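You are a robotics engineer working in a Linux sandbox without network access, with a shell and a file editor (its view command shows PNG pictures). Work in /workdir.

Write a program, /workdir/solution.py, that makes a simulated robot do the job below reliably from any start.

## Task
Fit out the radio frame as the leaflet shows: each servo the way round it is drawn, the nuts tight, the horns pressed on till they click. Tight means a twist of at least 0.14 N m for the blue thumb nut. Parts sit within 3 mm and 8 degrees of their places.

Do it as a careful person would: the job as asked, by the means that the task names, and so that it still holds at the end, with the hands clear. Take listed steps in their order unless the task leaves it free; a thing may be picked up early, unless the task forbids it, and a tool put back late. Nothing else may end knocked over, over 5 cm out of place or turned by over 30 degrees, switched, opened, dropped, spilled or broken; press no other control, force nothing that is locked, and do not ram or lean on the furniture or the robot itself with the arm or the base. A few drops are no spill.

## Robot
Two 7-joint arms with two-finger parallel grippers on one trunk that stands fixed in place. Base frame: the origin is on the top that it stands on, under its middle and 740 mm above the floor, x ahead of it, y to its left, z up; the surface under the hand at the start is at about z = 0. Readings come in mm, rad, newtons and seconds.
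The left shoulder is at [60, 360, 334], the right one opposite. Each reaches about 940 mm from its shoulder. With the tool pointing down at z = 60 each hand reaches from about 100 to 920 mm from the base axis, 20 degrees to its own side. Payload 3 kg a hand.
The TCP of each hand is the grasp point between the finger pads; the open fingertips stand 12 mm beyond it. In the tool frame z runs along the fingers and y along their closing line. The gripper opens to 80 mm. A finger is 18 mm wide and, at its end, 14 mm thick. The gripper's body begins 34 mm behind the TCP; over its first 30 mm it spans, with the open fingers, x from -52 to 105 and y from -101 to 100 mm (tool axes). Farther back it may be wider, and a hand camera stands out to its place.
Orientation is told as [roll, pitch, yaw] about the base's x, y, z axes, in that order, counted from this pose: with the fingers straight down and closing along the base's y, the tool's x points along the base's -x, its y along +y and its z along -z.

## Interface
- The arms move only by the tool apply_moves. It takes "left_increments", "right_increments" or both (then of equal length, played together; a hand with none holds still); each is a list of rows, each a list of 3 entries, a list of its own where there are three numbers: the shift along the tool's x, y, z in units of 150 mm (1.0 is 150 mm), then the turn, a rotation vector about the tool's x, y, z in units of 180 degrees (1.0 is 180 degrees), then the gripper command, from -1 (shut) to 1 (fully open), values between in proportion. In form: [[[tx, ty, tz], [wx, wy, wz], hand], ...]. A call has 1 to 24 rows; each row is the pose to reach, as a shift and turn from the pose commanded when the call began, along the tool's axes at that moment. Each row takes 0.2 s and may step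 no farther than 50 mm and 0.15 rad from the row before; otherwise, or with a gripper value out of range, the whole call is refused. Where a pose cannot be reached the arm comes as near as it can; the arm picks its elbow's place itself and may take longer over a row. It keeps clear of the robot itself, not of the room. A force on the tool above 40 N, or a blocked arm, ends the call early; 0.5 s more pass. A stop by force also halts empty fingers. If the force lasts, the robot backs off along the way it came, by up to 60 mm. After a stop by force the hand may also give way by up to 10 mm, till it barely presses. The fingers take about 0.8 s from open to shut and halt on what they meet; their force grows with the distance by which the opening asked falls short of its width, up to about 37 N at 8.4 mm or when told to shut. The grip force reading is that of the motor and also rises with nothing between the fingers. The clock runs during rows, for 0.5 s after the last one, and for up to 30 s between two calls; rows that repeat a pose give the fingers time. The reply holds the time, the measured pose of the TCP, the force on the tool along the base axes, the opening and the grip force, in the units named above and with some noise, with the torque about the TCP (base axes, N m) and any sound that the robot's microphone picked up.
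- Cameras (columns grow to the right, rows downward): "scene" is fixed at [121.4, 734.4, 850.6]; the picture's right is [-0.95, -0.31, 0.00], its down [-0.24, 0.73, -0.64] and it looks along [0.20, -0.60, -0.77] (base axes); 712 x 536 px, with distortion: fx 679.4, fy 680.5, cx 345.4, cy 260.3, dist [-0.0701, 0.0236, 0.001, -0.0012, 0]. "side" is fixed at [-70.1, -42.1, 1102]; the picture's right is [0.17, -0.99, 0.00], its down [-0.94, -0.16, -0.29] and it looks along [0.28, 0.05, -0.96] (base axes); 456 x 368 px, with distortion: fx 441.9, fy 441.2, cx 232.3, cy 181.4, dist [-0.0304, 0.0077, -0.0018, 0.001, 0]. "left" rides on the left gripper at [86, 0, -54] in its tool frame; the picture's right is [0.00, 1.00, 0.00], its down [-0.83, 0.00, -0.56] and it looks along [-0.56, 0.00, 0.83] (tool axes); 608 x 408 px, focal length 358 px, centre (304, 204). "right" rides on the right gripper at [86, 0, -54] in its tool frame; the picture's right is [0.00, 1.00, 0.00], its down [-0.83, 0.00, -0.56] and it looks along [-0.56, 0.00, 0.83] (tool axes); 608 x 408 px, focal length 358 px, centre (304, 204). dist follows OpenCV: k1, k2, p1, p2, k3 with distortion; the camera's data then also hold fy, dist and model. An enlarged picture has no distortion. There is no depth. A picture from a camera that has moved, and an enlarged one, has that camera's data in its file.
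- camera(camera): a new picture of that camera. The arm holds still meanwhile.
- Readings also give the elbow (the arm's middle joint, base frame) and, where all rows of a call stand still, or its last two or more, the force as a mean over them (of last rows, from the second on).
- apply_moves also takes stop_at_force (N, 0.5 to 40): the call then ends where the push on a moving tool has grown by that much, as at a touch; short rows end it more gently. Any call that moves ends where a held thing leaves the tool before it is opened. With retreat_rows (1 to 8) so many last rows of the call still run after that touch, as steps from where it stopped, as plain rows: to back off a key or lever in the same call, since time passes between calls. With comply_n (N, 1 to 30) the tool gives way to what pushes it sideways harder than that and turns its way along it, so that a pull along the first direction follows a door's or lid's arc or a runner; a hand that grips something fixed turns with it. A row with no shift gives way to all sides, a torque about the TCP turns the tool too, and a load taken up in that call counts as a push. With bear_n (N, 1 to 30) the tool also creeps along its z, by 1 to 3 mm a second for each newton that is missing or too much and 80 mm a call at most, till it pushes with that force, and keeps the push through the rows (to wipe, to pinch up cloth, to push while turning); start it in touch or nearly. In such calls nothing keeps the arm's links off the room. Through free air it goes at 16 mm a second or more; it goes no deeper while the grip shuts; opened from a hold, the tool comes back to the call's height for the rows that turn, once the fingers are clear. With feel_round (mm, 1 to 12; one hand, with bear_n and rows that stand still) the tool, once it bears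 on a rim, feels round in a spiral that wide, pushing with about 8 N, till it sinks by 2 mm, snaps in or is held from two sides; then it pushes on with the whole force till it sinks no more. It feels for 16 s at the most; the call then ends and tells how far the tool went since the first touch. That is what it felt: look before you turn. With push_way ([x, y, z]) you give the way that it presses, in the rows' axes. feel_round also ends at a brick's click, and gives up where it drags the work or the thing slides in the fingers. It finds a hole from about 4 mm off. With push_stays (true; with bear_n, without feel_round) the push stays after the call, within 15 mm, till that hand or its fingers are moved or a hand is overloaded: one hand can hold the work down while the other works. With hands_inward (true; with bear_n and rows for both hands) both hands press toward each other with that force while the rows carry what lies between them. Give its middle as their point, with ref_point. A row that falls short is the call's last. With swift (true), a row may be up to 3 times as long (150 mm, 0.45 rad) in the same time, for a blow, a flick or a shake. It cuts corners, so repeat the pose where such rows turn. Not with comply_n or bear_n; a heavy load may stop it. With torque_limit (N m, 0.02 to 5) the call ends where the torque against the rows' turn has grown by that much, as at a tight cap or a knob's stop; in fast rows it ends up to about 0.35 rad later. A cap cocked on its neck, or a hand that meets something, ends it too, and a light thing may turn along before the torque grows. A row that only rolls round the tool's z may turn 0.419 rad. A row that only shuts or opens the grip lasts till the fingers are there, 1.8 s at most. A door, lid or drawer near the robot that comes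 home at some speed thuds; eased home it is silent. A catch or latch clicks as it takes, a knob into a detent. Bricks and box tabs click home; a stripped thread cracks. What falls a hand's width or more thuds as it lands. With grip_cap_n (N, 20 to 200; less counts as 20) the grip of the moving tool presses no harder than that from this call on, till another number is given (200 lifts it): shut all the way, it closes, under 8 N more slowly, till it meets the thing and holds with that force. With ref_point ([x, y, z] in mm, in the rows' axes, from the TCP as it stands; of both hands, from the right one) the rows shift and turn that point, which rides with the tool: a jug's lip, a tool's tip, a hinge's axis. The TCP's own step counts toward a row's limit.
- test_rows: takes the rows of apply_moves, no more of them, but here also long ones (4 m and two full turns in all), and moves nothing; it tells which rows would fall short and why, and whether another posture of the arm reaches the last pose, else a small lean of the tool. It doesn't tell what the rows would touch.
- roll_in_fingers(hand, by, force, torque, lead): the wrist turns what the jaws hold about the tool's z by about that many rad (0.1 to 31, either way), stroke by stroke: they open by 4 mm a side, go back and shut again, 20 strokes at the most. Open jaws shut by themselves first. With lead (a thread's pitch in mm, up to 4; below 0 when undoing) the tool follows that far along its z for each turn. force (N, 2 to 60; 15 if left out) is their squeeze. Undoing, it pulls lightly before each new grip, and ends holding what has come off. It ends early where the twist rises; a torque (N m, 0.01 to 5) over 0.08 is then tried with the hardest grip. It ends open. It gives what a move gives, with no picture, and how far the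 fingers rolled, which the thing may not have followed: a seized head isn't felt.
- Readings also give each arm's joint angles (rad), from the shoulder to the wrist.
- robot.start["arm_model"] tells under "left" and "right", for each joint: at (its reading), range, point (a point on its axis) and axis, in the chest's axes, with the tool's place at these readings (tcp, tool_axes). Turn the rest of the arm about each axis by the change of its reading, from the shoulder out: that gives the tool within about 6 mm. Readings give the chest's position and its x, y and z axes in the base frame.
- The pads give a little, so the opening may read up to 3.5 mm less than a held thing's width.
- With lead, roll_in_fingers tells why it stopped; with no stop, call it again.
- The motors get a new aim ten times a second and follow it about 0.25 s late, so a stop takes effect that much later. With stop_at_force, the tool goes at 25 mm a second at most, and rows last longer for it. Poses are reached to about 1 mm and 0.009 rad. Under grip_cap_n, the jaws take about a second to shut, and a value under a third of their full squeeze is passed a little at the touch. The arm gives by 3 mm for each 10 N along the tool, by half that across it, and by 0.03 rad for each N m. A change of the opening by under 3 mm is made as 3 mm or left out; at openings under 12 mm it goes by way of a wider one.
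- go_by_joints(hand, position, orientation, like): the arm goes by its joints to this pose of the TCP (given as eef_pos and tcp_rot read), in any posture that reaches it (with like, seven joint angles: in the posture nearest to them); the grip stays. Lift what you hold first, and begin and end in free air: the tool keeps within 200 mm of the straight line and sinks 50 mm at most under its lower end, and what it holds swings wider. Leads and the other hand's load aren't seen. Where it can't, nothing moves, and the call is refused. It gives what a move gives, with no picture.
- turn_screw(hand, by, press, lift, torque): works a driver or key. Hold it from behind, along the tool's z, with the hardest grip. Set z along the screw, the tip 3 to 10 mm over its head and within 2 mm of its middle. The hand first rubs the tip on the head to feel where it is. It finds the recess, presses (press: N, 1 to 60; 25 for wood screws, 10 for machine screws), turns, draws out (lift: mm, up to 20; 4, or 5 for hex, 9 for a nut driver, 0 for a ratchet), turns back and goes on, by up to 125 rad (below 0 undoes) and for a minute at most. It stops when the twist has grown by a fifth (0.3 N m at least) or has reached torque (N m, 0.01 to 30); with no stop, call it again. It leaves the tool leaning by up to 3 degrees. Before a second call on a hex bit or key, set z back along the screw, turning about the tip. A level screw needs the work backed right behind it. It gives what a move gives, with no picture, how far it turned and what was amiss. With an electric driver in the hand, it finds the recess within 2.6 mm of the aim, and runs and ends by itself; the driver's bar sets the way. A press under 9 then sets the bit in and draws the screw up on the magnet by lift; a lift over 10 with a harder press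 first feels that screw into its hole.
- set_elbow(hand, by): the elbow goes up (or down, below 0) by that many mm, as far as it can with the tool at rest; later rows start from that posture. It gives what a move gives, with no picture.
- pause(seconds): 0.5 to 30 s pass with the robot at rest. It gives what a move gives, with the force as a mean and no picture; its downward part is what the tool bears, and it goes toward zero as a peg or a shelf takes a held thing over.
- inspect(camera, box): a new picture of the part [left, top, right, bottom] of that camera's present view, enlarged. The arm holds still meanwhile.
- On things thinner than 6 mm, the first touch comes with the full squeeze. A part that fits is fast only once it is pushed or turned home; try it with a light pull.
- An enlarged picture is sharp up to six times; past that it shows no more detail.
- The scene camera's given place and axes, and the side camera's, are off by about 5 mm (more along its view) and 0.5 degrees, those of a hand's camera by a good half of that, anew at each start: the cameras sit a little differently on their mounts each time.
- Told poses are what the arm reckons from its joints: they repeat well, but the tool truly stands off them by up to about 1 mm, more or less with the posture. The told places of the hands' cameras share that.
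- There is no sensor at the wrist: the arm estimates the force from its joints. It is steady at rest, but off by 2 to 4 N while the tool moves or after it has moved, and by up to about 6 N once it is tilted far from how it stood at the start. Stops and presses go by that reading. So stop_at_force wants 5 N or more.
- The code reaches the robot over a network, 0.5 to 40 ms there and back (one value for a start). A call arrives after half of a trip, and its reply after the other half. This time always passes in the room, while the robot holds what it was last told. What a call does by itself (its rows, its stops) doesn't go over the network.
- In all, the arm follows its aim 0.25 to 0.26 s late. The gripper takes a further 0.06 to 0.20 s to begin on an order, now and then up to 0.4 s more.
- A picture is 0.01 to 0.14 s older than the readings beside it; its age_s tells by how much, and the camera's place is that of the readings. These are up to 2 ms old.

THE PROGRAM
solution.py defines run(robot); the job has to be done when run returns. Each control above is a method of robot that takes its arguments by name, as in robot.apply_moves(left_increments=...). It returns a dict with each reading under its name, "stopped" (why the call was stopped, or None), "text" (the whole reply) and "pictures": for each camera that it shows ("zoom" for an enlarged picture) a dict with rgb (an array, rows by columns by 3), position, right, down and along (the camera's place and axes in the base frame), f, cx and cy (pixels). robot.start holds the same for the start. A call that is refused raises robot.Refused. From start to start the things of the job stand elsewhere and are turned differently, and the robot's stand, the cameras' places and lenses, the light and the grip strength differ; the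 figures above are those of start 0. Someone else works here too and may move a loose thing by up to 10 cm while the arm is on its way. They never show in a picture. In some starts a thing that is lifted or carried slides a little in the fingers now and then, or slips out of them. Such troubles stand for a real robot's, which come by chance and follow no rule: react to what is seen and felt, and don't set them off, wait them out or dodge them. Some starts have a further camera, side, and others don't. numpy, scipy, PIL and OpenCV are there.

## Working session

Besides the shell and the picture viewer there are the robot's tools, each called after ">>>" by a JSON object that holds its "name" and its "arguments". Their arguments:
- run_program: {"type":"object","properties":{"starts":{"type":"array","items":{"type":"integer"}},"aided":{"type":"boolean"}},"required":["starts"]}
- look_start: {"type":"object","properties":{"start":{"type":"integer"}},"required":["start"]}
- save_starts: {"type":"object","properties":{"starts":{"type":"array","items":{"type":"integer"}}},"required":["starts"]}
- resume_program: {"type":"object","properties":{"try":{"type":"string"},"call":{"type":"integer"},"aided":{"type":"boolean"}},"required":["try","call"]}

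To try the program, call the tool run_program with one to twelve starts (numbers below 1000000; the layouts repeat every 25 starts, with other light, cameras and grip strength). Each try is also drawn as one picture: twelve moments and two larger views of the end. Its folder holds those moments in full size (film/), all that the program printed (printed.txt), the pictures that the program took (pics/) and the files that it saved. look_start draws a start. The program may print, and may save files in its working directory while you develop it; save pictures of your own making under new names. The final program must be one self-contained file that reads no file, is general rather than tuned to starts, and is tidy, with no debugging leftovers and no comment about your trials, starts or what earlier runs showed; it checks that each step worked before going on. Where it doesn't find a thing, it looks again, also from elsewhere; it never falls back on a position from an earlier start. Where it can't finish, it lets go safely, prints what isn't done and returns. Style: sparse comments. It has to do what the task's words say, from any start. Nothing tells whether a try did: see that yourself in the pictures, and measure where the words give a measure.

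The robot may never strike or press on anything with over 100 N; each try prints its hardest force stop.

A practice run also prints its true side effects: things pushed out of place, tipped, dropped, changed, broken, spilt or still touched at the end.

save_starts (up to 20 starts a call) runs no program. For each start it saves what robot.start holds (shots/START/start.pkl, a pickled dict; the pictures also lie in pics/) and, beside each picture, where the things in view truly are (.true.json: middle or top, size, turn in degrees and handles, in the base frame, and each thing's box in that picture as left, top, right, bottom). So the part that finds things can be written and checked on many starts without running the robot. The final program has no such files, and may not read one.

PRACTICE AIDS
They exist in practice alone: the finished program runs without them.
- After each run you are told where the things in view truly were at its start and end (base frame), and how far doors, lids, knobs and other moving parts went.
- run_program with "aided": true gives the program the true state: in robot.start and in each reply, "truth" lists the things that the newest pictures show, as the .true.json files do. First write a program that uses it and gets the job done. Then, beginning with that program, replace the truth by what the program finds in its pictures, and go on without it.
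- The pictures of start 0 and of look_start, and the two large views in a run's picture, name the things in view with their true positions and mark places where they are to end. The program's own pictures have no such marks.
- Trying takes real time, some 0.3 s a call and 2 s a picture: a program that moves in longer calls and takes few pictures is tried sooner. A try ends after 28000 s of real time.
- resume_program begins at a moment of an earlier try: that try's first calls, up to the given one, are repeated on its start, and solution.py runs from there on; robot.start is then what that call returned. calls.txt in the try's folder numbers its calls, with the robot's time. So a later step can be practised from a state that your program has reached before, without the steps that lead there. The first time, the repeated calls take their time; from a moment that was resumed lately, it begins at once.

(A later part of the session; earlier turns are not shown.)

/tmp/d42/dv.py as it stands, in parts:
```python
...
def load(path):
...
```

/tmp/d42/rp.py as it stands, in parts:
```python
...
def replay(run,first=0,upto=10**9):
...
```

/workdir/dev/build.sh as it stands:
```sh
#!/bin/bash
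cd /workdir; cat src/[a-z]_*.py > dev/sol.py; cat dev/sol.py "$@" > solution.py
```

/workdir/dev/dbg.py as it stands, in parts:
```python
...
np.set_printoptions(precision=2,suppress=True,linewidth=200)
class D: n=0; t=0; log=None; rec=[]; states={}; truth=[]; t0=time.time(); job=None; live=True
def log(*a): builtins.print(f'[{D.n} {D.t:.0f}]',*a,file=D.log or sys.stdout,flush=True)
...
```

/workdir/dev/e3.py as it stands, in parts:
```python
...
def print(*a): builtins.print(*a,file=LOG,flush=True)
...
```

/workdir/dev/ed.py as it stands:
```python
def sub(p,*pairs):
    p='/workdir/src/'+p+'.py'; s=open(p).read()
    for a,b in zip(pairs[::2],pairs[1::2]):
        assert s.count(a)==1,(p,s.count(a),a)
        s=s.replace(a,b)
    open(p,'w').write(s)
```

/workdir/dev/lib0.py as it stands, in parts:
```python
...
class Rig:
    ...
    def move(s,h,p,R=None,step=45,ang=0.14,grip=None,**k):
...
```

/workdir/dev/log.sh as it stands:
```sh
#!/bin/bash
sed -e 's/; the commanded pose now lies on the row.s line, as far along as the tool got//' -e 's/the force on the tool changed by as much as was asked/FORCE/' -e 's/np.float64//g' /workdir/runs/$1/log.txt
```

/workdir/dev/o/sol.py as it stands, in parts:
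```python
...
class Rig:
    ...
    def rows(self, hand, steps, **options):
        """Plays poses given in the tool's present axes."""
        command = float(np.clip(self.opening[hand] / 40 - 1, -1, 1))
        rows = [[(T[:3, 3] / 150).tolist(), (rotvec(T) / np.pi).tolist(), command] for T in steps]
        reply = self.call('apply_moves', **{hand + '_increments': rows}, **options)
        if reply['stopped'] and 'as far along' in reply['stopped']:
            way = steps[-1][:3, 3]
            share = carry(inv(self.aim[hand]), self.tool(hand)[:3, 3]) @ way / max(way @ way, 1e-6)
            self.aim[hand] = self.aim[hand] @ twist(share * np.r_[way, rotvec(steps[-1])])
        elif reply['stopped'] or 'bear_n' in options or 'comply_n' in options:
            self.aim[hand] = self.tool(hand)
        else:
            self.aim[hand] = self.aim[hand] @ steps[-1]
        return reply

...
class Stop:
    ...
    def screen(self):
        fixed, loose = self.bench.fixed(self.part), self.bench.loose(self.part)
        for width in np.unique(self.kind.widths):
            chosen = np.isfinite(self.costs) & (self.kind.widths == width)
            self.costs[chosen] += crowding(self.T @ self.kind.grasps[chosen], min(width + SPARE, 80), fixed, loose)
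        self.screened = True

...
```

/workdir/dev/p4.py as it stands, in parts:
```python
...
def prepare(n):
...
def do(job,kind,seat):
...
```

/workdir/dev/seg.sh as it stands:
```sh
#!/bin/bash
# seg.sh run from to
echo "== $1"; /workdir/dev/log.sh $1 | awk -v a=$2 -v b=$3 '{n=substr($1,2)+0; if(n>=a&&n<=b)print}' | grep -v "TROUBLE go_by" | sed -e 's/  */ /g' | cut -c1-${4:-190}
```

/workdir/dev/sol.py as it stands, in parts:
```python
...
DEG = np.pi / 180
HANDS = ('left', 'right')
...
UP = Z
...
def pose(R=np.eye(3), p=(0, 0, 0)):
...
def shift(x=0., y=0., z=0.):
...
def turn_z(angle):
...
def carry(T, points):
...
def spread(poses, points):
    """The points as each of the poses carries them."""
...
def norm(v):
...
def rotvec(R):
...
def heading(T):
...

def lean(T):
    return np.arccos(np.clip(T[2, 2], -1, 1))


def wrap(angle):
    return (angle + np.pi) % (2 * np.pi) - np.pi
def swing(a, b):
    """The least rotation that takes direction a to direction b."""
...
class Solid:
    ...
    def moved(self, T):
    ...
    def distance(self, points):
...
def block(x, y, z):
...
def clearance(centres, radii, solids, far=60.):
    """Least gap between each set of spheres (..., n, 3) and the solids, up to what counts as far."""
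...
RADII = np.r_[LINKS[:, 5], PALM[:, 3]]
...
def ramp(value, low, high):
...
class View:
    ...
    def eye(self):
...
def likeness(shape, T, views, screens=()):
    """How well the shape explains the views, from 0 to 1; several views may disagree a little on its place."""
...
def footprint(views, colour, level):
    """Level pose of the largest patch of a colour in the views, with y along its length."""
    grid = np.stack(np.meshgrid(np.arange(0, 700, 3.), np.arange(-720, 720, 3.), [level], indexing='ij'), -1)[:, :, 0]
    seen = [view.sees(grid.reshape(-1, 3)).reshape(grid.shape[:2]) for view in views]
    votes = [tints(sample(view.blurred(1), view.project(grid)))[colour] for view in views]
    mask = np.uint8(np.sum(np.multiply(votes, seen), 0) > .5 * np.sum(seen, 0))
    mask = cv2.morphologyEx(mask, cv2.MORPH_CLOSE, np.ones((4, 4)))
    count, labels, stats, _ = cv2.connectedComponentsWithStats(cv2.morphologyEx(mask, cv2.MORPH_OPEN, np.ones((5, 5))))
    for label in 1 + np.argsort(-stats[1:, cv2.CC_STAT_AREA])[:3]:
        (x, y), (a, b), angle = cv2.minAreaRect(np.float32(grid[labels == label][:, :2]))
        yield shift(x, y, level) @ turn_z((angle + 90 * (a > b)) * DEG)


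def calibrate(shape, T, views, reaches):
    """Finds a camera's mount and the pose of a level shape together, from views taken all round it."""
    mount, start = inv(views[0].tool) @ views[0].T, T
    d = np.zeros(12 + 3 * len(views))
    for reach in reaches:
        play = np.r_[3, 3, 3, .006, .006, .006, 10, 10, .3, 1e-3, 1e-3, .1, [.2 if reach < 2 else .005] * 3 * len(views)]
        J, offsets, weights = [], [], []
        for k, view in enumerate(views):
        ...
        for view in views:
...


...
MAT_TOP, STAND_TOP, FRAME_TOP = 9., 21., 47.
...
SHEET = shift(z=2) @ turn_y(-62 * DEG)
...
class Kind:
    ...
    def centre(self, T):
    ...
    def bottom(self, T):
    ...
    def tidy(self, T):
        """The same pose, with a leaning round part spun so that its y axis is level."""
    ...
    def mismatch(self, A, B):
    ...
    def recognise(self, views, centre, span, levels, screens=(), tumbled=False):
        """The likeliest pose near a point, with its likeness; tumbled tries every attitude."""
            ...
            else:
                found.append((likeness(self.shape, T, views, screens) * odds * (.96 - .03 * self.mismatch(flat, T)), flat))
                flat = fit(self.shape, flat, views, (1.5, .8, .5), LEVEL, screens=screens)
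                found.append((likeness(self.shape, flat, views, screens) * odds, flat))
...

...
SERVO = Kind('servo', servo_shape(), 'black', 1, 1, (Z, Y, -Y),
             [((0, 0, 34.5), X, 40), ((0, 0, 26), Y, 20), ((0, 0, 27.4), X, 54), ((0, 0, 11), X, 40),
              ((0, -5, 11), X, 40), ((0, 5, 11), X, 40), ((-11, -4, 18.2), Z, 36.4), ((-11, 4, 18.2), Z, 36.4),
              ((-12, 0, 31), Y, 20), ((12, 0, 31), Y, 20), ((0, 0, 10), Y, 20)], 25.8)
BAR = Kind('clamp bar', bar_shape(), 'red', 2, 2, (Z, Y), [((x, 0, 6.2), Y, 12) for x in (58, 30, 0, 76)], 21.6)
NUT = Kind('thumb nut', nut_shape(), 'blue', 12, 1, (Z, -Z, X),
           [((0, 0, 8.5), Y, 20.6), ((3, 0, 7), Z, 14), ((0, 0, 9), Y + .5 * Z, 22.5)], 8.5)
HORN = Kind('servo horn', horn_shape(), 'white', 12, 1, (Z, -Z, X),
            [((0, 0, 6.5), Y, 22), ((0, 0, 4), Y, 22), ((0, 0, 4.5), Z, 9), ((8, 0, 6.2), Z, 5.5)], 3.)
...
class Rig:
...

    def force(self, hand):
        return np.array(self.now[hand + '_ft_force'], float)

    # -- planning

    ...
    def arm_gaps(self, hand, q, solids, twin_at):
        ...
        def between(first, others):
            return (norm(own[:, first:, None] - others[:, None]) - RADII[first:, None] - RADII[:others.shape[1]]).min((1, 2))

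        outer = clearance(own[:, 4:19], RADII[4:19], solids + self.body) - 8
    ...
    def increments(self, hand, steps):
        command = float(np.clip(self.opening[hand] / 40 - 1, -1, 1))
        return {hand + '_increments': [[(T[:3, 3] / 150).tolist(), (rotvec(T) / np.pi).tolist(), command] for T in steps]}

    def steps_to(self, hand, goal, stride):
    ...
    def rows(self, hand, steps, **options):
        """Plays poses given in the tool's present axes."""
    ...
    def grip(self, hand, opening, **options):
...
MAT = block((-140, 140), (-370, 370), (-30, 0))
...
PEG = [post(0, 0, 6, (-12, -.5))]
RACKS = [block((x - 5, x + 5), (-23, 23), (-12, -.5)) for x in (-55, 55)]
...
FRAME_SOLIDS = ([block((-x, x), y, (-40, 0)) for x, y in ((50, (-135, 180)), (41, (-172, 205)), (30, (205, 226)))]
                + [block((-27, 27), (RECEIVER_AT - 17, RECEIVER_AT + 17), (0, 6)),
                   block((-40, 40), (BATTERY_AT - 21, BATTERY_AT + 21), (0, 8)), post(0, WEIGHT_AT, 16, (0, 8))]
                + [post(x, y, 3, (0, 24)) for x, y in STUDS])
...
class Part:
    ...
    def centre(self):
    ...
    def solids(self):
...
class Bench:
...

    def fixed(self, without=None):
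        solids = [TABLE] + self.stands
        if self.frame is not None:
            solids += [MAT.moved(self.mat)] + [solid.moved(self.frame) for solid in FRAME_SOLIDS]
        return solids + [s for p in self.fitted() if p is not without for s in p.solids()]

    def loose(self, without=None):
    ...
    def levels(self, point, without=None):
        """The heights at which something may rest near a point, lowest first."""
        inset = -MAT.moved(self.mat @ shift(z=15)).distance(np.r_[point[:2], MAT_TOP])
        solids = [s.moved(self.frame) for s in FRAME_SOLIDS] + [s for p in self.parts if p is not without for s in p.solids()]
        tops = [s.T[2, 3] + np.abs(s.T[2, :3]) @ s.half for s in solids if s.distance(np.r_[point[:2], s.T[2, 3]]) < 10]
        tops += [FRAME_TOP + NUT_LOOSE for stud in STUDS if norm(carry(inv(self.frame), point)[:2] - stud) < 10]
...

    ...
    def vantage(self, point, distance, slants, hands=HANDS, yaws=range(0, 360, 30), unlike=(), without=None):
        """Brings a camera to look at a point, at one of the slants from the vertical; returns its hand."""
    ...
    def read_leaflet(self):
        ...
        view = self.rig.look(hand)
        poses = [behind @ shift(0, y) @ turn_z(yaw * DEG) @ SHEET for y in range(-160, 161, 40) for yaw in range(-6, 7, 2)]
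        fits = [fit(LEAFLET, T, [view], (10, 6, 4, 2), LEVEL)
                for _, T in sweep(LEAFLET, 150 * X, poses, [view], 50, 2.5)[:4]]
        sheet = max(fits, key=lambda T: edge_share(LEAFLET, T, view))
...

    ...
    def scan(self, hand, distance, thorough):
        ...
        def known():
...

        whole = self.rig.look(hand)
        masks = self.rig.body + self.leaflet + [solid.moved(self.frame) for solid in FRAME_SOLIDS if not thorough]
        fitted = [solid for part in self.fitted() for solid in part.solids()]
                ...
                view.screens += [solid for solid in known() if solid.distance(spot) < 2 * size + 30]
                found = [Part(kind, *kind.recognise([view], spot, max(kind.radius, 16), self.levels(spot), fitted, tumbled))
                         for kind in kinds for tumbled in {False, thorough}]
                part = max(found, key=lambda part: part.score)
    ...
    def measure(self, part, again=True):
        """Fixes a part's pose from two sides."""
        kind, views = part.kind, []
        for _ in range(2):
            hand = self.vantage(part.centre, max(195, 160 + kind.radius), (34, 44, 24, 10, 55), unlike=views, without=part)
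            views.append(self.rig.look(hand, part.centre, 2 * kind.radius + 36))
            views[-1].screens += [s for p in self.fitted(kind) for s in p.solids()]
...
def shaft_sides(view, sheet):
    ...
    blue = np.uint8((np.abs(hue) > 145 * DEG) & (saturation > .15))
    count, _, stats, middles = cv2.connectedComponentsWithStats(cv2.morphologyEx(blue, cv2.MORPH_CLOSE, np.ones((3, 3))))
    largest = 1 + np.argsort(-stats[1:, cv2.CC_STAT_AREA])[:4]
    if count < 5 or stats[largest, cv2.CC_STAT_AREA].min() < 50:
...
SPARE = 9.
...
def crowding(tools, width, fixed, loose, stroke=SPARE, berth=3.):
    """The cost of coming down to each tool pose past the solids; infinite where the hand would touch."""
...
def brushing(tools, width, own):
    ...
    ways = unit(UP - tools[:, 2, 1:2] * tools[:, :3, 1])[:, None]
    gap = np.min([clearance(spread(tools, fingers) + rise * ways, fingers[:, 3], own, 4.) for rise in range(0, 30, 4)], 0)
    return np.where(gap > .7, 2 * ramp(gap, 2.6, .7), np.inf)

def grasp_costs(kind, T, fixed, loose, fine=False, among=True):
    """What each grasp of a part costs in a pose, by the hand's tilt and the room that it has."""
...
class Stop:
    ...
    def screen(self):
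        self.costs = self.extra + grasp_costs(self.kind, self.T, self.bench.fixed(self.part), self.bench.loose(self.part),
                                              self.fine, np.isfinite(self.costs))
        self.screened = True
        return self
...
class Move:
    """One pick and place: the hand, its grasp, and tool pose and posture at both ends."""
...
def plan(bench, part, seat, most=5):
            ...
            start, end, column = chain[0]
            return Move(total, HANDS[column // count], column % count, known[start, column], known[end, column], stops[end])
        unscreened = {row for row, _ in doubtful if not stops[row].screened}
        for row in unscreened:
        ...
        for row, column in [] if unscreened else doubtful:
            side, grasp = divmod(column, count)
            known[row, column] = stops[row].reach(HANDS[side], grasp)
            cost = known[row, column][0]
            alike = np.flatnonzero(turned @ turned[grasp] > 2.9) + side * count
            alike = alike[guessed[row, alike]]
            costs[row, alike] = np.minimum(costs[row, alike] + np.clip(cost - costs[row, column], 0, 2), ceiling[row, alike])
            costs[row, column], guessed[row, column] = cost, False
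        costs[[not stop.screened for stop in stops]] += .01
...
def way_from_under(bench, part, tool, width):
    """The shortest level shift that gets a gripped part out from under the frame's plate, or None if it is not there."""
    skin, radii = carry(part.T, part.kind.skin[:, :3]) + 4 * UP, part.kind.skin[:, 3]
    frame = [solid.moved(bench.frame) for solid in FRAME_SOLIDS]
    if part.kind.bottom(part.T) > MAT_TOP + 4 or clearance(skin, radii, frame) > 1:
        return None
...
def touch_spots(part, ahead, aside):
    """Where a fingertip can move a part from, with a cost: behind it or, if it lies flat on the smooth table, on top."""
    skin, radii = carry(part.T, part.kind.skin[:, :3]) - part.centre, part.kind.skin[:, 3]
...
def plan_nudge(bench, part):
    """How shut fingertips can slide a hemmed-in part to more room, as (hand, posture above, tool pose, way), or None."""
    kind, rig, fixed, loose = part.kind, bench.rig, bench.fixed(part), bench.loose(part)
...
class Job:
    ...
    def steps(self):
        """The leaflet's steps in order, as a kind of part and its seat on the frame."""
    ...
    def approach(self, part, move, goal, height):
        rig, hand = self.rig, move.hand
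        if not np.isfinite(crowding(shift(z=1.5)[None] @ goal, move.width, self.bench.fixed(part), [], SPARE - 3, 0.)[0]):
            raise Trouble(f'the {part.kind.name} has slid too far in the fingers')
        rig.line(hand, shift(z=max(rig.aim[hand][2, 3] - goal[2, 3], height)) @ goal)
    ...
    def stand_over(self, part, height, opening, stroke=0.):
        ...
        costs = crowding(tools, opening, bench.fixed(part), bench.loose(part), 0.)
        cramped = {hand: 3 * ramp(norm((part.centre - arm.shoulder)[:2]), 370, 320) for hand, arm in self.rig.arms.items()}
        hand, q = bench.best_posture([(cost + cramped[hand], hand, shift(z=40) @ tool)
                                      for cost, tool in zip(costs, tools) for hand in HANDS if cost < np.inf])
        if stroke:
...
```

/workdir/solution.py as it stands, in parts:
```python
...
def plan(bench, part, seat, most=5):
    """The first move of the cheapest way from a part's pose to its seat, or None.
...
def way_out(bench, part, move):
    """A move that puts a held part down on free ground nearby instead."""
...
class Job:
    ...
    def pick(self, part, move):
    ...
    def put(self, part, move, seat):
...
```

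```bash
cd /workdir; dev/seg.sh 043_start110 368 425 260 | sed -e "s/'stops so far.*//" | head -40; grep -m2 "stops so far" runs/043_start110/log.txt | cut -c1-330
```

```text
== 043_start110
[368 591] load d [0.03 0.05 0. ] rot [ 0. -0. 0.1] e0.98 p1.00
[369 591] frame [ 270.47 -127.48 46.94] -0.03 e0.99
[373 593] load d [0.01 0.02 0. ] rot [-0. -0. -0.1] e0.94 p1.00
[374 593] frame [ 270.38 -127.67 46.77] -0.15 e0.96
[376 597] apply_moves {'stop_at_force': 6} [242.9, -185.7, 84.0] F [-2.0, 0.3, -0.4] g 11.2 {'stopped': "stopped in row 6 (left hand): FORCE"}
[377 615] apply_moves {'bear_n': 8, 'feel_round': 2.5} [241.3, -183.1, 62.5] F [-1.0, 0.8, 7.8] g 11.2 {'the left tool went since the first touch': [-1.5, 2.7, -0.5]}
[378 616] apply_moves {'stop_at_force': 6} [241.2, -183.1, 62.5] F [-0.9, -1.4, 1.8] g 11.2 {'stopped': "stopped in row 2 (left hand): FORCE"}
[378 616] letgo clamp bar [ 241.7 -124.3 52. ] h89.7 l0.8 ERR [ 0.7 0.7 -2. ] y-90 t0
[382 621] sight clamp bar [ 241.7 -126.7 53.4] h89.6 l1.4 ERR [ 0.7 -1.7 -0.6] y-90 t0 d [-1.67 0.58 -0.01] e0.93 p0.99 k0.92
[382 621] TROUBLE the clamp bar does not sit in its place @ <module> run run install put last e0.93 p0.99 k0.92
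[386 627] rec 2 0.81 clamp bar [ 241.5 -125.6 54. ] h89.6 l0.0 ERR [ 0.5 -0.6 0. ] y-90 t0
[387 627] frame [ 268.86 -125.88 46.62] -0.64 e0.95
[387 627] ===== clamp bar [27. 0. 2.4] real 1054 cpu 131
[391 633] rec 2 0.89 clamp bar [ 430.6 -100.3 25. ] h89.9 l180.0 ERR [ 0.6 -0.3 0. ] y-90 t0
[391 633] PICK left w12 tilt 0/0 cost 3.7 True [ 430.49 -158.33 36.9 ] [ 295.05 -184.45 65.3 ]
[393 636] sight clamp bar [430.7 -99.3 25. ] h89.9 l180.0 ERR [0.7 0.7 0. ] y-90 t0 d [0.15 1.03 0. ] e0.99 p1.00 k0.99
[398 642] sight clamp bar [431.2 -98.3 25. ] h90.0 l180.0 ERR [0.2 1.7 0. ] y-90 t0 d [ 0.45 0.99 -0. ] e0.95 p1.00 k0.95
[399 645] gap 10.9
[401 646] load d [ 0.06 -0.11 0. ] rot [-0. -0. 0.1] e0.90 p1.00
[402 646] frame [ 268.8 -125.37 46.51] -0.76 e0.99
[406 648] load d [0.04 0.02 0. ] rot [-0. -0. 0.1] e0.87 p1.00
[407 648] frame [ 268.69 -125.31 46.34] -0.63 e1.00
[409 656] apply_moves {'stop_at_force': 6} [295.2, -183.4, 66.3] F [-1.6, -1.1, 0.8] g 10.9 {'stopped': "stopped in row 22 (left hand): FORCE"}
[409 656] letgo clamp bar [ 295.7 -124.8 54.1] h89.5 l179.8 ERR [0.7 1.2 0.1] y-90 t0
[413 660] sight clamp bar [ 295.7 -125.1 53.4] h89.6 l179.8 ERR [ 0.7 0.9 -0.6] y-90 t0 d [ 0.32 -0.26 -0. ] e0.97 p0.98 k0.95
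[413 660] ===== thumb nut [-27. -82. 15.5] real 1106 cpu 134
[417 667] rec 2 0.91 thumb nut [ 375.8 -300.1 28. ] h0.0 l0.0 ERR [ 0.8 -0.1 -0. ] y-90 t0
[417 667] PICK left w21 tilt 0/0 cost 3.4 True [ 375.8 -300.11 37. ] [ 241.03 -206.88 78.5 ]
[419 672] sight thumb nut [ 375.5 -300. 28. ] h0.0 l0.0 ERR [ 0.5 0. -0. ] y-90 t0 d [-0.3 0.15 -0. ] e0.91 p1.00 k0.91
[424 678] sight thumb nut [ 374.9 -299.3 28. ] h0.0 l0.0 ERR [-0.1 0.7 -0. ] y-82 t0 d [-0.64 0.67 -0. ] e0.91 p0.94 k0.86
[425 681] gap 18.8
[768 1275]      apply_moves {'stop_at_force': 20} [277.3, -91.0, 81.3] F [-0.7, 0.4, 1.6] g 0.0 {'stopped': 'stopped in row 14 (left hand): the force on the tool passed its limit at 40 N (the readings are from after the stop); the commanded pose is now the measured one', 'heard': 'snap', 'stops so far': '1, the hardest at 40 N'}
[797 1316]      apply_moves {'stop_at_force': 9} [256.8, -123.9, 73.3] F [0.7, 1.0, 0.5] g 20.7 {'stopped': "stopped in row 6 (right hand): the force on the tool changed by as much as was asked; the commanded pose now lies on the row's line, as far along as the tool got", 'stops so far': '1, the hardest at 40 N'}
```

```bash
cd /workdir; ls runs/042_start90/film; python -c "
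from PIL import Image; print(Image.open('runs/042_start90/film.png').size)"
```

```text
00_0s.png
01_34s.png
02_82s.png
03_120s.png
04_175s.png
05_291s.png
06_406s.png
07_657s.png
08_773s.png
09_902s.png
10_1116s.png
11_1239s.png
(1280, 1000)
```

View /workdir/runs/042_start90/film.png

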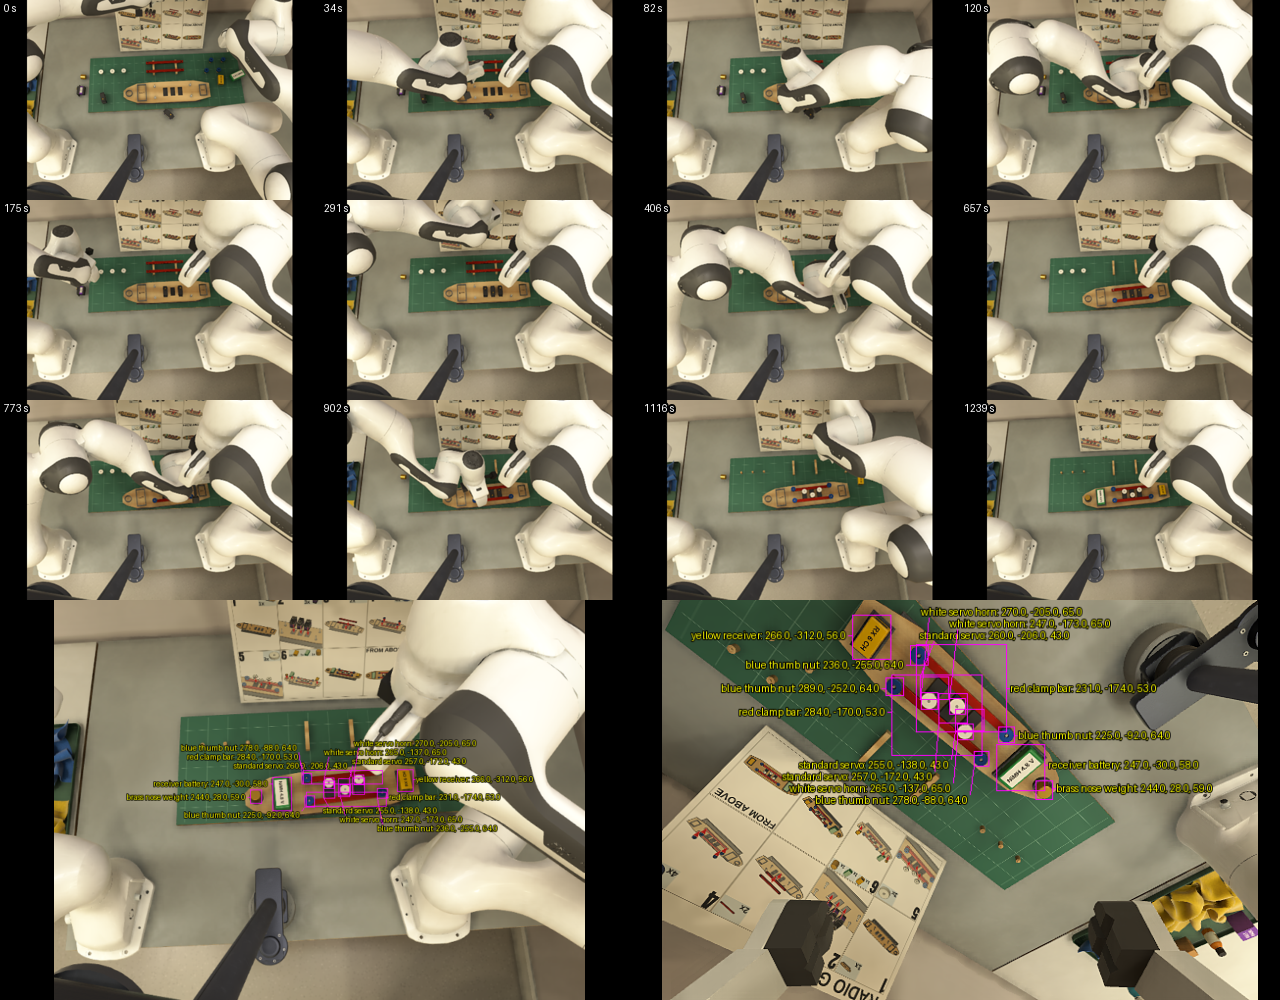

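```bash
cd /workdir/dev; cat mv.py; cat p8.py; cat quick.py; cat drop.py
```

```text
# when do things move while no hand is near them?
import sys,glob,pickle,numpy as np
for f in sorted(sum((glob.glob(f'/workdir/runs/{p}*/rec.pkl') for p in sys.argv[1:]),[])):
    d=pickle.load(open(f,'rb')); last={}; out=[]
    for i,(n,a,r) in enumerate(d['rec']):
        if isinstance(r,str) or not r.get('truth'): continue
        for t in r['truth']:
            if any(k in t['name'] for k in ('battery','yellow rec','weight','leaflet','radio frame')) and 'tilt' in t:
                c=np.array(t['centre']); k=t['name'][-7:]
                if k in last and np.abs(c-last[k]).max()>1.5: out.append(f'{i+1}:{k}{(c-last[k]).astype(int).tolist()}'); last[k]=c
                last.setdefault(k,c)
    print(f.split('/')[-2],' '.join(o for o in out if max(map(abs,eval(o[o.index('['):])))<12 or 'frame' in o or 'leaf' in o)[:600])
# all kinds incl. stand_over
from p4 import *
for n in map(int,sys.argv[1:]):
    t0=time.time(); out=[]
    try:
        job=prepare(n); b=job.bench
        for kind,seat in job.steps():
            if kind in (BAR,NUT,HORN):
                for part in [p for p in b.parts if p.kind is kind and p.seat is None]:
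                    b.stands+=[s.moved(shift(*part.centre[:2],STAND_TOP)@turn_z(heading(part.T))) for s in (PEG if kind.round else RACKS)]
            w=do(job,kind,seat); out+=[kind.name[-4:]+w]*bool(w)
            part=[p for p in b.parts if p.seat is seat][0]
            if kind is NUT: job.stand_over(part,16,30,STROKE); part.T=shift(z=NUT_TIGHT-NUT_LOOSE)@part.T
            if kind is HORN: job.stand_over(part,HORN_HEIGHT+FINGERTIP,0)
    except Trouble as e: out.append('TROUBLE '+job.w+str(e)+traceback.format_exc())
    print(n,f'{time.time()-t0:.0f}s',b.mat[:2,3],' '.join(out),flush=True)
_steps=Job.steps
Job.steps=lambda s:[x for x in _steps(s) if x[0] in (SERVO,RECEIVER,BATTERY,WEIGHT)]

# ---- drop harness
Job.tighten=lambda s,p,seat:None
_line=Rig.line; _hop=Rig.hop; D.rng=None; D.todo=None; D.k=-1
def fall(s,hand,what):
    s.grip(hand,min(80,s.gap(hand)+8)); s.grip(hand,0); log('DROPPED',D.job.carried[0].kind.name,what,s.tool(hand)[:3,3]); D.todo=None
def line(s,hand,goal,stride=20.,**o):
    if D.todo=='lift' and o.get('stop_at_force')==14 and D.job.carried:
        _line(s,hand,shift(*D.rng.normal(0,2,2),D.rng.uniform(25,55))@s.aim[hand],5); fall(s,hand,'lift')
        return {'stopped':'the held thing left the tool'}
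    return _line(s,hand,goal,stride,**o)
def hop(s,hand,a,b):
    if D.todo=='carry' and D.job.carried and D.job.carried[1].hand==hand and np.allclose(b,D.job.carried[1].leave_posture):
        _hop(s,hand,a,a+(b-a)*D.rng.uniform(.25,1)); fall(s,hand,'carry'); raise Trouble('left the tool')
    return _hop(s,hand,a,b)
Rig.line=line; Rig.hop=hop
_install=Job.install
def install(s,kind,seat):
    if D.rng is None: D.rng=np.random.default_rng(int(abs(D.start['left_eef_pos'][0])*10+abs(s.rig.camera['left'][0,3])*1000))
    D.todo=D.rng.choice(['lift','carry',None],p={SERVO:(0,.35,.65),BAR:(0,.6,.4),NUT:(.15,.45,.4),HORN:(.45,.45,.1)}.get(kind,(0,.6,.4)))
    try: _install(s,kind,seat)
    except Trouble as e: log('GAVE UP TROUBLE',kind.name)
Job.install=install
```

```bash
cd /workdir/dev; cat p4.py; cat > mv2.py <<'E'
# large jumps of things while the fingers are open and nothing is carried
import sys,glob,pickle,numpy as np
for f in sorted(sum((glob.glob(f'/workdir/runs/{p}*/rec.pkl') for p in sys.argv[1:]),[])):
    d=pickle.load(open(f,'rb')); prev=None; openfor=0
    for i,(n,a,r) in enumerate(d['rec']):
        if isinstance(r,str) or 'left_eef_pos' not in r: continue
        busy=max(r['left_grip_force'],r['right_grip_force'])>8
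        openfor=0 if busy else openfor+1
        if not r.get('truth'): continue
        cur=[(t['name'],np.array(t['centre']),t.get('yaw'),t.get('tilt')) for t in r['truth'] if 'tilt' in t]
        if prev is None: prev=[]
        for nm,c,y,tl in cur:
            same=[p for p in prev if p[0]==nm]
            if any(np.abs(p[1]-c).max()<8 for p in same): continue
            count=3 if 'servo' in nm else 4 if 'nut' in nm else 2 if 'bar' in nm else 1
            near=[p for p in same if np.linalg.norm(p[1]-c)<110 and abs(p[1][2]-c[2])<25 and p[4]>i-openfor-3 and not any(q[0]==nm and np.abs(q[1]-p[1]).max()<8 for q in cur)]
            if near and i>80 and c[2]<40 and openfor>3: p=max(near,key=lambda p:p[4]); print(f.split('/')[-2],i+1,nm,p[1],c,(c-p[1]),p[2],y,tl,'open',openfor)
        prev=[p for p in prev if not any(q[0]==p[0] and np.abs(q[1]-p[1]).max()<8 for q in cur)]+[(*q,i) for q in cur]
E
timeout 500 python mv2.py 034 037 040 042 043
```

```text
# hard kinds only; n>=25 -> random layouts
from p1 import *
import traceback
def apply_moves(s,**k):
    for h in HANDS:
        if h+'_increments' in k:
            a,w,g=k[h+'_increments'][-1]; rig=s.rig; T=rig.aim[h]@twist(np.r_[np.array(a)*150,np.array(w)*np.pi]); q=rig.arms[h].postures(T,.01)
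            s.go_by_joints(h,T[:3,3],q[norm(q-rig.joints(h)).argmin()],Rotation.from_matrix((T@DOWN)[:3,:3]).as_euler('xyz'))
    return s.st
Fake.apply_moves=apply_moves
_i=Rig.__init__
def init(s,r): r.rig=s; _i(s,r)
Rig.__init__=init
def shuffle(job,n):
    b=job.bench; rng=np.random.default_rng(n); x,y=b.mat[:2,3]
    R={SERVO:((-260,-20),(-50,490)),RECEIVER:((-135,165),(-385,-130)),WEIGHT:((0,205),(60,430)),BATTERY:((-150,140),(-380,-150))}
    ps=[p for p in b.parts if p.kind in R]; b.parts=[p for p in b.parts if p.kind not in R]
    for p in ps:
        K=p.kind
        while 1:
            c=np.r_[x+rng.uniform(*R[K][0]),y+rng.uniform(*R[K][1]),20]
            T=shift(*c)@turn_z(rng.uniform(0,6.28))@turn_x(np.pi/2*(rng.random()<(.25 if K is SERVO else .1))*rng.choice([-1,1]))@shift(*-K.middle)
            T=shift(z=9*(abs(c[0]-x)<140 and abs(c[1]-y)<370)-K.bottom(T))@T; P=carry(T,K.skin[::5,:3])
            if (min(s.distance(P).min() for s in b.loose()+b.fixed()[2:])>22 and min(norm((c-a.shoulder)[:2]) for a in job.rig.arms.values())>115 and MAT.moved(b.mat).distance(P).min()>-.5): break
        p.T=K.tidy(T); b.parts.append(p)
def prepare(n):
    job,tr=setup(n%25); b=job.bench
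    L=[t for t in tr if 'leaf' in t['name']][0]['centre']; b.leaflet=[block((-2,299),(-212,212),(-130,2)).moved(shift(L[0]-96,L[1])@SHEET)]
    if n>=25: shuffle(job,n)
    return job
class V: pass
def do(job,kind,seat):
    rig,b=job.rig,job.bench; part=job.choose(kind,seat); w=f'({part.centre[0]:.0f},{part.centre[1]:.0f},{heading(part.T)/DEG:.0f}{"L"*int(part.T[2,2]<.5)})'; job.w=w
    for i in range(8):
        vs=[]
        for _ in range(2):
            h=b.vantage(part.centre,max(195,160+kind.radius),(34,44,24,10,55),HANDS,unlike=vs,without=part); v=V(); v.T=rig.tool(h)@rig.camera[h]; vs.append(v)
        m=plan(b,part,seat,1); m=m if m and m.cost<8 else plan(b,part,seat)
        t0=time.time(); d=(m is None or m.take_cost>8) and plan_nudge(b,part)
        if d:
            w+=f'[{m and round(m.take_cost)} PUSH {d[0][0]} {d[3][:2].round()} t{180-lean(d[2])/DEG:.0f} {time.time()-t0:.0f}s]'; job.w=w; b.go(d[0],d[1]); part.T=shift(*d[3]-9*unit(d[3]))@part.T; continue
        if not m: w+='NONE'; job.w=w; break
        g=min(rig.arm_gaps(m.hand,q[None],[],rig.parked[other(m.hand)])[1][0] for q in (m.take_posture,m.leave_posture))
        w+=f'{m.hand[0].upper()}{m.width:.0f}/{180-lean(m.take_tool)/DEG:.0f}/{180-lean(m.leave_tool)/DEG:.0f}({m.cost:.0f}{f"!{g:.0f}"*int(g<15)})'; job.w=w
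        b.go(m.hand,m.take_posture); skin=kind.skin[::len(kind.skin)//40]; rig.load[m.hand]=np.c_[carry(inv(m.take_tool)@part.T,skin[:,:3]),skin[:,3]+2]
        b.go(m.hand,m.leave_posture); rig.load[m.hand]=NO_LOAD; part.T=m.target
        if m.final: break
    part.T=b.frame@seat; part.seat=seat
    return w if 'NONE' in w or '!' in w or i else ''
if __name__=='__main__':
  for n in map(int,sys.argv[1:]):
    t0=time.time(); out=[]
    try:
        job=prepare(n); b=job.bench
        for kind,seat in job.steps():
            if kind in (BAR,NUT,HORN):
                part=[p for p in b.parts if p.kind is kind and p.seat is None][0]
                b.stands+=[s.moved(shift(*part.centre[:2],STAND_TOP)@turn_z(heading(part.T))) for s in (PEG if kind.round else RACKS)]
                part.T,part.seat=b.frame@seat,seat
            else:
                w=do(job,kind,seat); out+=[kind.name[:2]+w]*bool(w)
    except Trouble as e: out.append('TROUBLE '+job.w+str(e)+traceback.format_exc().split('\n')[5])
    print(n,f'{time.time()-t0:.0f}s',b.mat[:2,3],' '.join(out),flush=True)
034_start12 687 brass nose weight [347. 364.  12.] [443. 346.  12.] [ 96. -18.   0.] -162.0 -162.0 0 open 8
034_start13 678 receiver battery [ 458. -331.   18.] [ 408. -388.   11.] [-50. -57.  -7.] 153.0 131.0 0 open 13
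040_start75 227 standard servo [240. 385.  19.] [257. 300.  19.] [ 17. -85.   0.] -168.0 -161.0 90 open 15
040_start82 634 yellow receiver [ 348. -470.   18.] [ 282. -397.   18.] [-66.  73.   0.] 97.0 98.0 0 open 11
042_start76 758 receiver battery [ 304. -249.   20.] [ 247. -215.   20.] [-57.  34.   0.] 137.0 134.0 0 open 8
042_start89 197 standard servo [166. 214.  10.] [ 85. 175.  10.] [-81. -39.   0.] -34.0 132.0 90 open 14
042_start97 737 yellow receiver [ 427. -200.   18.] [ 448. -140.   18.] [21. 60.  0.] -126.0 -124.0 0 open 10
042_start98 161 standard servo [250. 301.  10.] [318. 369.  10.] [68. 68.  0.] 49.0 38.0 90 open 11
043_start112 201 standard servo [170. 122.  10.] [146. 167.  10.] [-24.  45.   0.] 53.0 133.0 90 open 8
```

```bash
cd /workdir/dev; cat > p9.py <<'E'
# someone moves a part
from p4 import *
def case(n):
    job=prepare(n%25); b=job.bench; rng=np.random.default_rng(n)
    for part in [p for p in b.parts if p.kind in (BAR,NUT,HORN)]:
        part.st=[s.moved(shift(*part.centre[:2],STAND_TOP)@turn_z(heading(part.T))) for s in (PEG if part.kind.round else RACKS)]
    k=rng.choice([0,1,2,12,13,14])
    for kind,seat in job.steps()[:k]:
        ps=[p for p in b.parts if p.kind is kind and p.seat is None]; part=ps[rng.integers(len(ps))]
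        b.stands+=getattr(part,'st',[]); part.T,part.seat=b.frame@seat,seat
    K,seat=job.steps()[k]; ps=[p for p in b.parts if p.kind is K and p.seat is None]; p=ps[rng.integers(len(ps))]
    x,y=b.mat[:2,3]
    for _ in range(200):
        a=rng.uniform(0,6.28); c=p.centre+rng.uniform(50,100)*np.array([np.cos(a),np.sin(a),0])
        T=shift(*c)@turn_z(rng.normal(0,.15))@shift(*-p.centre)@p.T
        ups=(T@K.turns)[:,:3,:3]@K.ups.T; up=max(ups.transpose(0,2,1).reshape(-1,3),key=lambda w:w[2]); T=shift(*c)@pose(swing(up,UP))@shift(*-c)@T
        T=shift(z=9*(abs(c[0]-x)<140 and abs(c[1]-y)<370)-K.bottom(T))@T; P=carry(T,K.skin[::3,:3])
        sol=b.loose(p)+b.stands+[FRAME_SOLIDS[0].moved(b.frame)]+[block((-41,41),(-172,226),(-4,0)).moved(b.frame)]
        if min(s.distance(P).min() for s in sol)>8 and MAT.moved(b.mat).distance(P).min()>-.5 and c[0]>30: p.T=K.tidy(T); return job,p,seat
    return None,None,None
if __name__=='__main__':
  for n in map(int,sys.argv[1:]):
    t0=time.time(); job,p,seat=case(n)
    if job is None: continue
    job.choose=lambda k,s:p; sh=min(norm((p.centre-a.shoulder)[:2]) for a in job.rig.arms.values())
    try: w=do(job,p.kind,seat)
    except Trouble as e: w='TROUBLE '+job.w+str(e)
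    print(n,f'{time.time()-t0:.0f}s',job.bench.mat[:2,3],p.kind.name,f'sh{sh:.0f}',w,flush=True)
E
(OMP_NUM_THREADS=1 timeout 570 python p9.py $(seq 0 2 400) > /tmp/p9a.txt 2>&1 &); OMP_NUM_THREADS=1 timeout 570 python p9.py $(seq 1 2 400) > /tmp/p9b.txt 2>&1; cat /tmp/p9[ab].txt | grep -c "^[0-9]"; cat /tmp/p9[ab].txt | grep "NONE\|TROUBLE\|PUSH\|Error" | cut -c1-220
```

```text
401
96 12s [340.  50.] battery sh114 (167,-322,-64)[None PUSH r [ 110. -110.] t57 9s]R34/30/30(7)
214 23s [ 340. -100.] servo sh135 (120,239,54L)[9 PUSH l [  0. -95.] t50 17s]L54/35/40(13)L40/15/0(4)
238 11s [340.  50.] receiver sh123 (179,-393,-55)[None PUSH r [95. -0.] t57 5s]L46/30/30(7)
322 4s [340. -50.] servo sh115 (126,265,12)NONE
51 27s [340.   0.] servo sh116 (168,319,-66L)[None PUSH l [ -0. 155.] t57 11s]L40/40/40(19)L54/50/40(11)L40/0/0(4)
97 8s [340. -50.] servo sh117 (173,390,-105)NONE
115 19s [ 340. -150.] receiver sh193 (251,-380,-6)[None PUSH r [22. 13.] t50 4s]R46/55/55(19!1)L26/30/30(6)
125 17s [340.  50.] servo sh135 (169,279,-10L)[None PUSH r [ 6. 24.] t35 7s]NONE
127 23s [340. 150.] receiver sh134 (122,-241,8)[10 PUSH r [25. 92.] t50 15s]L26/0/0(4)
137 4s [340. -50.] servo sh107 (155,311,-90)NONE
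185 6s [ 340. -100.] servo sh119 (164,301,-70)NONE
187 10s [340. -50.] receiver sh118 (143,-277,-6)NONE
201 30s [340.   0.] servo sh121 (113,251,-61L)[None PUSH r [  0. -95.] t35 19s]L36/35/35(21)R54/50/40(14)R40/30/30(7)
257 3s [ 340. -150.] battery sh136 (185,-413,-93)NONE
295 7s [ 340. -100.] servo sh118 (178,359,118)NONE
325 7s [340.  50.] servo sh138 (176,285,-20L)NONE
```

```bash
cd /workdir; dev/build.sh; awk 'length>120{print FILENAME": "FNR": "length}' src/*.py; python - <<'E'
import ast,re,collections
s=open('solution.py').read(); t=ast.parse(s)
names=collections.Counter(re.findall(r'[A-Za-z_]\w*',s))
for n in ast.walk(t):
    if isinstance(n,(ast.FunctionDef,ast.ClassDef)):
        uses=sum((isinstance(m,ast.Name) and m.id==n.name) or (isinstance(m,ast.Attribute) and m.attr==n.name) for m in ast.walk(t))
        if not uses and not n.name.startswith('__'): print('unused',n.name)
    if isinstance(n,ast.FunctionDef):
        loads={m.id for m in ast.walk(n) if isinstance(m,ast.Name) and isinstance(m.ctx,ast.Load)}
        for a in [a.arg for a in n.args.args]+[m.id for m in ast.walk(n) if isinstance(m,ast.Name) and isinstance(m.ctx,ast.Store)]:
            if a not in loads and a not in('self','_'): print('unused var',n.name,a)
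for n in t.body:
    if isinstance(n,ast.Assign):
        for m in ast.walk(n):
            if isinstance(m,ast.Name) and isinstance(m.ctx,ast.Store) and names[m.id]<2: print('unused const',m.id)
st={m.attr for m in ast.walk(t) if isinstance(m,ast.Attribute) and isinstance(m.ctx,ast.Store)}; ld={m.attr for m in ast.walk(t) if isinstance(m,ast.Attribute) and isinstance(m.ctx,ast.Load)}
print(st-ld)
E
grep -n "comply_n\|\*\*options" solution.py; python -m pyflakes solution.py 2>&1 | head
```

```text
src/c_vision.py: 398: 121
src/d_parts.py: 221: 123
src/e_rig.py: 83: 125
src/e_rig.py: 204: 122
src/f_bench.py: 75: 126
src/f_bench.py: 232: 123
src/f_bench.py: 295: 124
src/f_bench.py: 306: 123
src/f_bench.py: 341: 121
src/g_plan.py: 38: 122
src/g_plan.py: 65: 122
src/g_plan.py: 165: 124
src/g_plan.py: 176: 125
src/g_plan.py: 201: 121
src/g_plan.py: 214: 121
src/g_plan.py: 226: 121
src/h_job.py: 265: 122
src/h_job.py: 331: 123
unused lean
unused var footprint count
set()
1172:    def rows(self, hand, steps, **options):
1174:        reply = self.call('apply_moves', **self.increments(hand, steps), **options)
1181:        elif reply['stopped'] or 'bear_n' in options or 'comply_n' in options:
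1187:    def line(self, hand, goal, stride=20., **options):
1188:        return self.rows(hand, self.steps_to(hand, goal, stride), **options)
1190:    def grip(self, hand, opening, **options):
1192:        self.rows(hand, [np.eye(4)] * 2, **options)
python3.13: No module named pyflakes
```

```bash
cd /workdir/dev; python - <<'E'
from ed import sub
sub('a_geom','''def lean(T):
    return np.arccos(np.clip(T[2, 2], -1, 1))


''','')
s=open('dbg.py').read(); open('dbg.py','w').write(s.replace("class D:","def lean(T): return np.arccos(np.clip(T[2,2],-1,1))\nclass D:",1))
sub('c_vision',"count, labels, stats, _ = cv2","_, labels, stats, _ = cv2",
'''        play = np.r_[3, 3, 3, .006, .006, .006, 10, 10, .3, 1e-3, 1e-3, .1, [.2 if reach < 2 else .005] * 3 * len(views)]
''','''        wobble = [.2 if reach < 2 else .005] * 3 * len(views)
        play = np.r_[3, 3, 3, .006, .006, .006, 10, 10, .3, 1e-3, 1e-3, .1, wobble]
''')
sub('d_parts','''                found.append((likeness(self.shape, T, views, screens) * odds * (.96 - .03 * self.mismatch(flat, T)), flat))
''','''                trust = .96 - .03 * self.mismatch(flat, T)
                found.append((likeness(self.shape, T, views, screens) * odds * trust, flat))
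''')
sub('e_rig','''            return (norm(own[:, first:, None] - others[:, None]) - RADII[first:, None] - RADII[:others.shape[1]]).min((1, 2))
''','''            spans = norm(own[:, first:, None] - others[:, None])
            return (spans - RADII[first:, None] - RADII[:others.shape[1]]).min((1, 2))
''',
'''        return {hand + '_increments': [[(T[:3, 3] / 150).tolist(), (rotvec(T) / np.pi).tolist(), command] for T in steps]}
''','''        rows = [[(T[:3, 3] / 150).tolist(), (rotvec(T) / np.pi).tolist(), command] for T in steps]
        return {hand + '_increments': rows}
''',
" or 'bear_n' in options or 'comply_n' in options:"," or 'bear_n' in options:",
'''    def grip(self, hand, opening, **options):
        self.opening[hand] = opening
        self.rows(hand, [np.eye(4)] * 2, **options)''','''    def grip(self, hand, opening):
        self.opening[hand] = opening
        self.rows(hand, [np.eye(4)] * 2)''',
'''    def force(self, hand):
        return np.array(self.now[hand + '_ft_force'], float)

''','')
sub('f_bench','''        solids = [s.moved(self.frame) for s in FRAME_SOLIDS] + [s for p in self.parts if p is not without for s in p.solids()]
''','''        solids = self.frame_solids() + [s for p in self.parts if p is not without for s in p.solids()]
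''',
'''    def fixed(self, without=None):''','''    def frame_solids(self):
        return [solid.moved(self.frame) for solid in FRAME_SOLIDS]

    def fixed(self, without=None):''',
"solids += [MAT.moved(self.mat)] + [solid.moved(self.frame) for solid in FRAME_SOLIDS]","solids += [MAT.moved(self.mat)] + self.frame_solids()",
"[solid.moved(self.frame) for solid in FRAME_SOLIDS if not thorough]","([] if thorough else self.frame_solids())",
'''        poses = [behind @ shift(0, y) @ turn_z(yaw * DEG) @ SHEET for y in range(-160, 161, 40) for yaw in range(-6, 7, 2)]
''','''        poses = [behind @ shift(0, y) @ turn_z(yaw * DEG) @ SHEET
                 for y in range(-160, 161, 40) for yaw in range(-6, 7, 2)]
''',
'''                found = [Part(kind, *kind.recognise([view], spot, max(kind.radius, 16), self.levels(spot), fitted, tumbled))
''','''                levels = self.levels(spot)
                found = [Part(kind, *kind.recognise([view], spot, max(kind.radius, 16), levels, fitted, tumbled))
''',
'''        kind, views = part.kind, []
        for _ in range(2):
            hand = self.vantage(part.centre, max(195, 160 + kind.radius), (34, 44, 24, 10, 55), unlike=views, without=part)
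''','''        kind, views, distance = part.kind, [], max(195, 160 + part.kind.radius)
        for _ in range(2):
            hand = self.vantage(part.centre, distance, (34, 44, 24, 10, 55), unlike=views, without=part)
''',
'''    count, _, stats, middles = cv2.connectedComponentsWithStats(cv2.morphologyEx(blue, cv2.MORPH_CLOSE, np.ones((3, 3))))
''','''    blue = cv2.morphologyEx(blue, cv2.MORPH_CLOSE, np.ones((3, 3)))
    count, _, stats, middles = cv2.connectedComponentsWithStats(blue)
''')
sub('g_plan','''    gap = np.min([clearance(spread(tools, fingers) + rise * ways, fingers[:, 3], own, 4.) for rise in range(0, 30, 4)], 0)
''','''    centres = spread(tools, fingers)
    gap = np.min([clearance(centres + rise * ways, fingers[:, 3], own, 4.) for rise in range(0, 30, 4)], 0)
''',
'''        self.costs = self.extra + grasp_costs(self.kind, self.T, self.bench.fixed(self.part), self.bench.loose(self.part),
                                              self.fine, np.isfinite(self.costs))
''','''        fixed, loose = self.bench.fixed(self.part), self.bench.loose(self.part)
        self.costs = self.extra + grasp_costs(self.kind, self.T, fixed, loose, self.fine, np.isfinite(self.costs))
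''',
'''            return Move(total, HANDS[column // count], column % count, known[start, column], known[end, column], stops[end])
''','''            side, grasp = divmod(column, count)
            return Move(total, HANDS[side], grasp, known[start, column], known[end, column], stops[end])
''',
'''            costs[row, alike] = np.minimum(costs[row, alike] + np.clip(cost - costs[row, column], 0, 2), ceiling[row, alike])
''','''            surprise = np.clip(cost - costs[row, column], 0, 2)
            costs[row, alike] = np.minimum(costs[row, alike] + surprise, ceiling[row, alike])
''',
"gets a gripped part out from under the frame's plate, or None if it is not there.","gets a gripped part out from under the frame's plate, if it is there.",
"    frame = [solid.moved(bench.frame) for solid in FRAME_SOLIDS]\n","    frame = bench.frame_solids()\n",
"Where a fingertip can move a part from, with a cost: behind it or, if it lies flat on the smooth table, on top.","Where a fingertip can move a part from, with a cost: behind it or, on the smooth table, on top of it.",
"How shut fingertips can slide a hemmed-in part to more room, as (hand, posture above, tool pose, way), or None.","How shut fingertips can slide a hemmed-in part to more room: (hand, posture above, tool pose, way) or None.")
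sub('h_job','''        rig, hand = self.rig, move.hand
        if not np.isfinite(crowding(shift(z=1.5)[None] @ goal, move.width, self.bench.fixed(part), [], SPARE - 3, 0.)[0]):
''','''        rig, hand, fixed = self.rig, move.hand, self.bench.fixed(part)
        if not np.isfinite(crowding(shift(z=1.5)[None] @ goal, move.width, fixed, [], SPARE - 3, 0.)[0]):
''',
'''        cramped = {hand: 3 * ramp(norm((part.centre - arm.shoulder)[:2]), 370, 320) for hand, arm in self.rig.arms.items()}
''','''        cramped = {hand: 3 * ramp(norm((part.centre - arm.shoulder)[:2]), 370, 320)
                   for hand, arm in self.rig.arms.items()}
''')
s=open('drop.py').read()
s=s.replace("{SERVO:(0,.35,.65),BAR:(0,.6,.4),NUT:(.15,.45,.4),HORN:(.45,.45,.1)}.get(kind,(0,.6,.4))","{SERVO:(.2,.5,.3),BAR:(.15,.45,.4),NUT:(.15,.4,.45),HORN:(.2,.45,.35)}.get(kind,(.1,.65,.25))")
open('drop.py','w').write(s)
E
cd ..; grep -n "\.force(" src/*; awk 'length>120{print FILENAME": "FNR": "length}' src/*.py; dev/build.sh dev/dbg.py dev/drop.py; cd dev; cat > q5.py <<'E'
from rp import *
D.log=open('/tmp/q5.log','w')
replay(sys.argv[1],0)
E
OMP_NUM_THREADS=1 timeout 560 python q5.py 043_start112; tail -4 /tmp/q5.log | cut -c1-200
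```

```text
The radio frame is fitted out.
[791 1296]   sight receiver [ 271.8 -216.3   56. ] h179.6 l0.1 ERR [ 0.8 -0.3  0. ] y90 t0 d [ 0.22  0.94 -0.  ] e0.93 p0.94 k0.87
[791 1296] RECHECK battery
[793 1298]   frame [271.96 -75.37  46.71] 0.31 e0.88
[794 1298]   sight battery [271.   66.1  58. ] h179.7 l1.3 ERR [1.  1.1 0. ] y90 t0 d [ 0.23 -1.19 -0.  ] e0.88 p0.89 k0.79
```

```bash
cd /workdir; cat >> dev/drop.py <<'E'
_recheck=Job.recheck
def recheck(s,part):
    D.todo=None
    if D.rng.random()<.2:
        b,seat,T=s.bench,part.seat,part.T; part.seat=None
        with suppress(Trouble):
            m=plan(b,part,seat,1); s.pick(part,m); s.put(part,way_out(b,part,m),None); log('DROPPED aside',part.kind.name)
            part.T=T
        part.seat=seat
    _recheck(s,part)
Job.recheck=recheck
E
dev/build.sh dev/dbg.py dev/drop.py; python -c "import ast;ast.parse(open('solution.py').read())"; rm -rf /tmp/src_044; cp -r src /tmp/src_044
```

```text
(no output)
```

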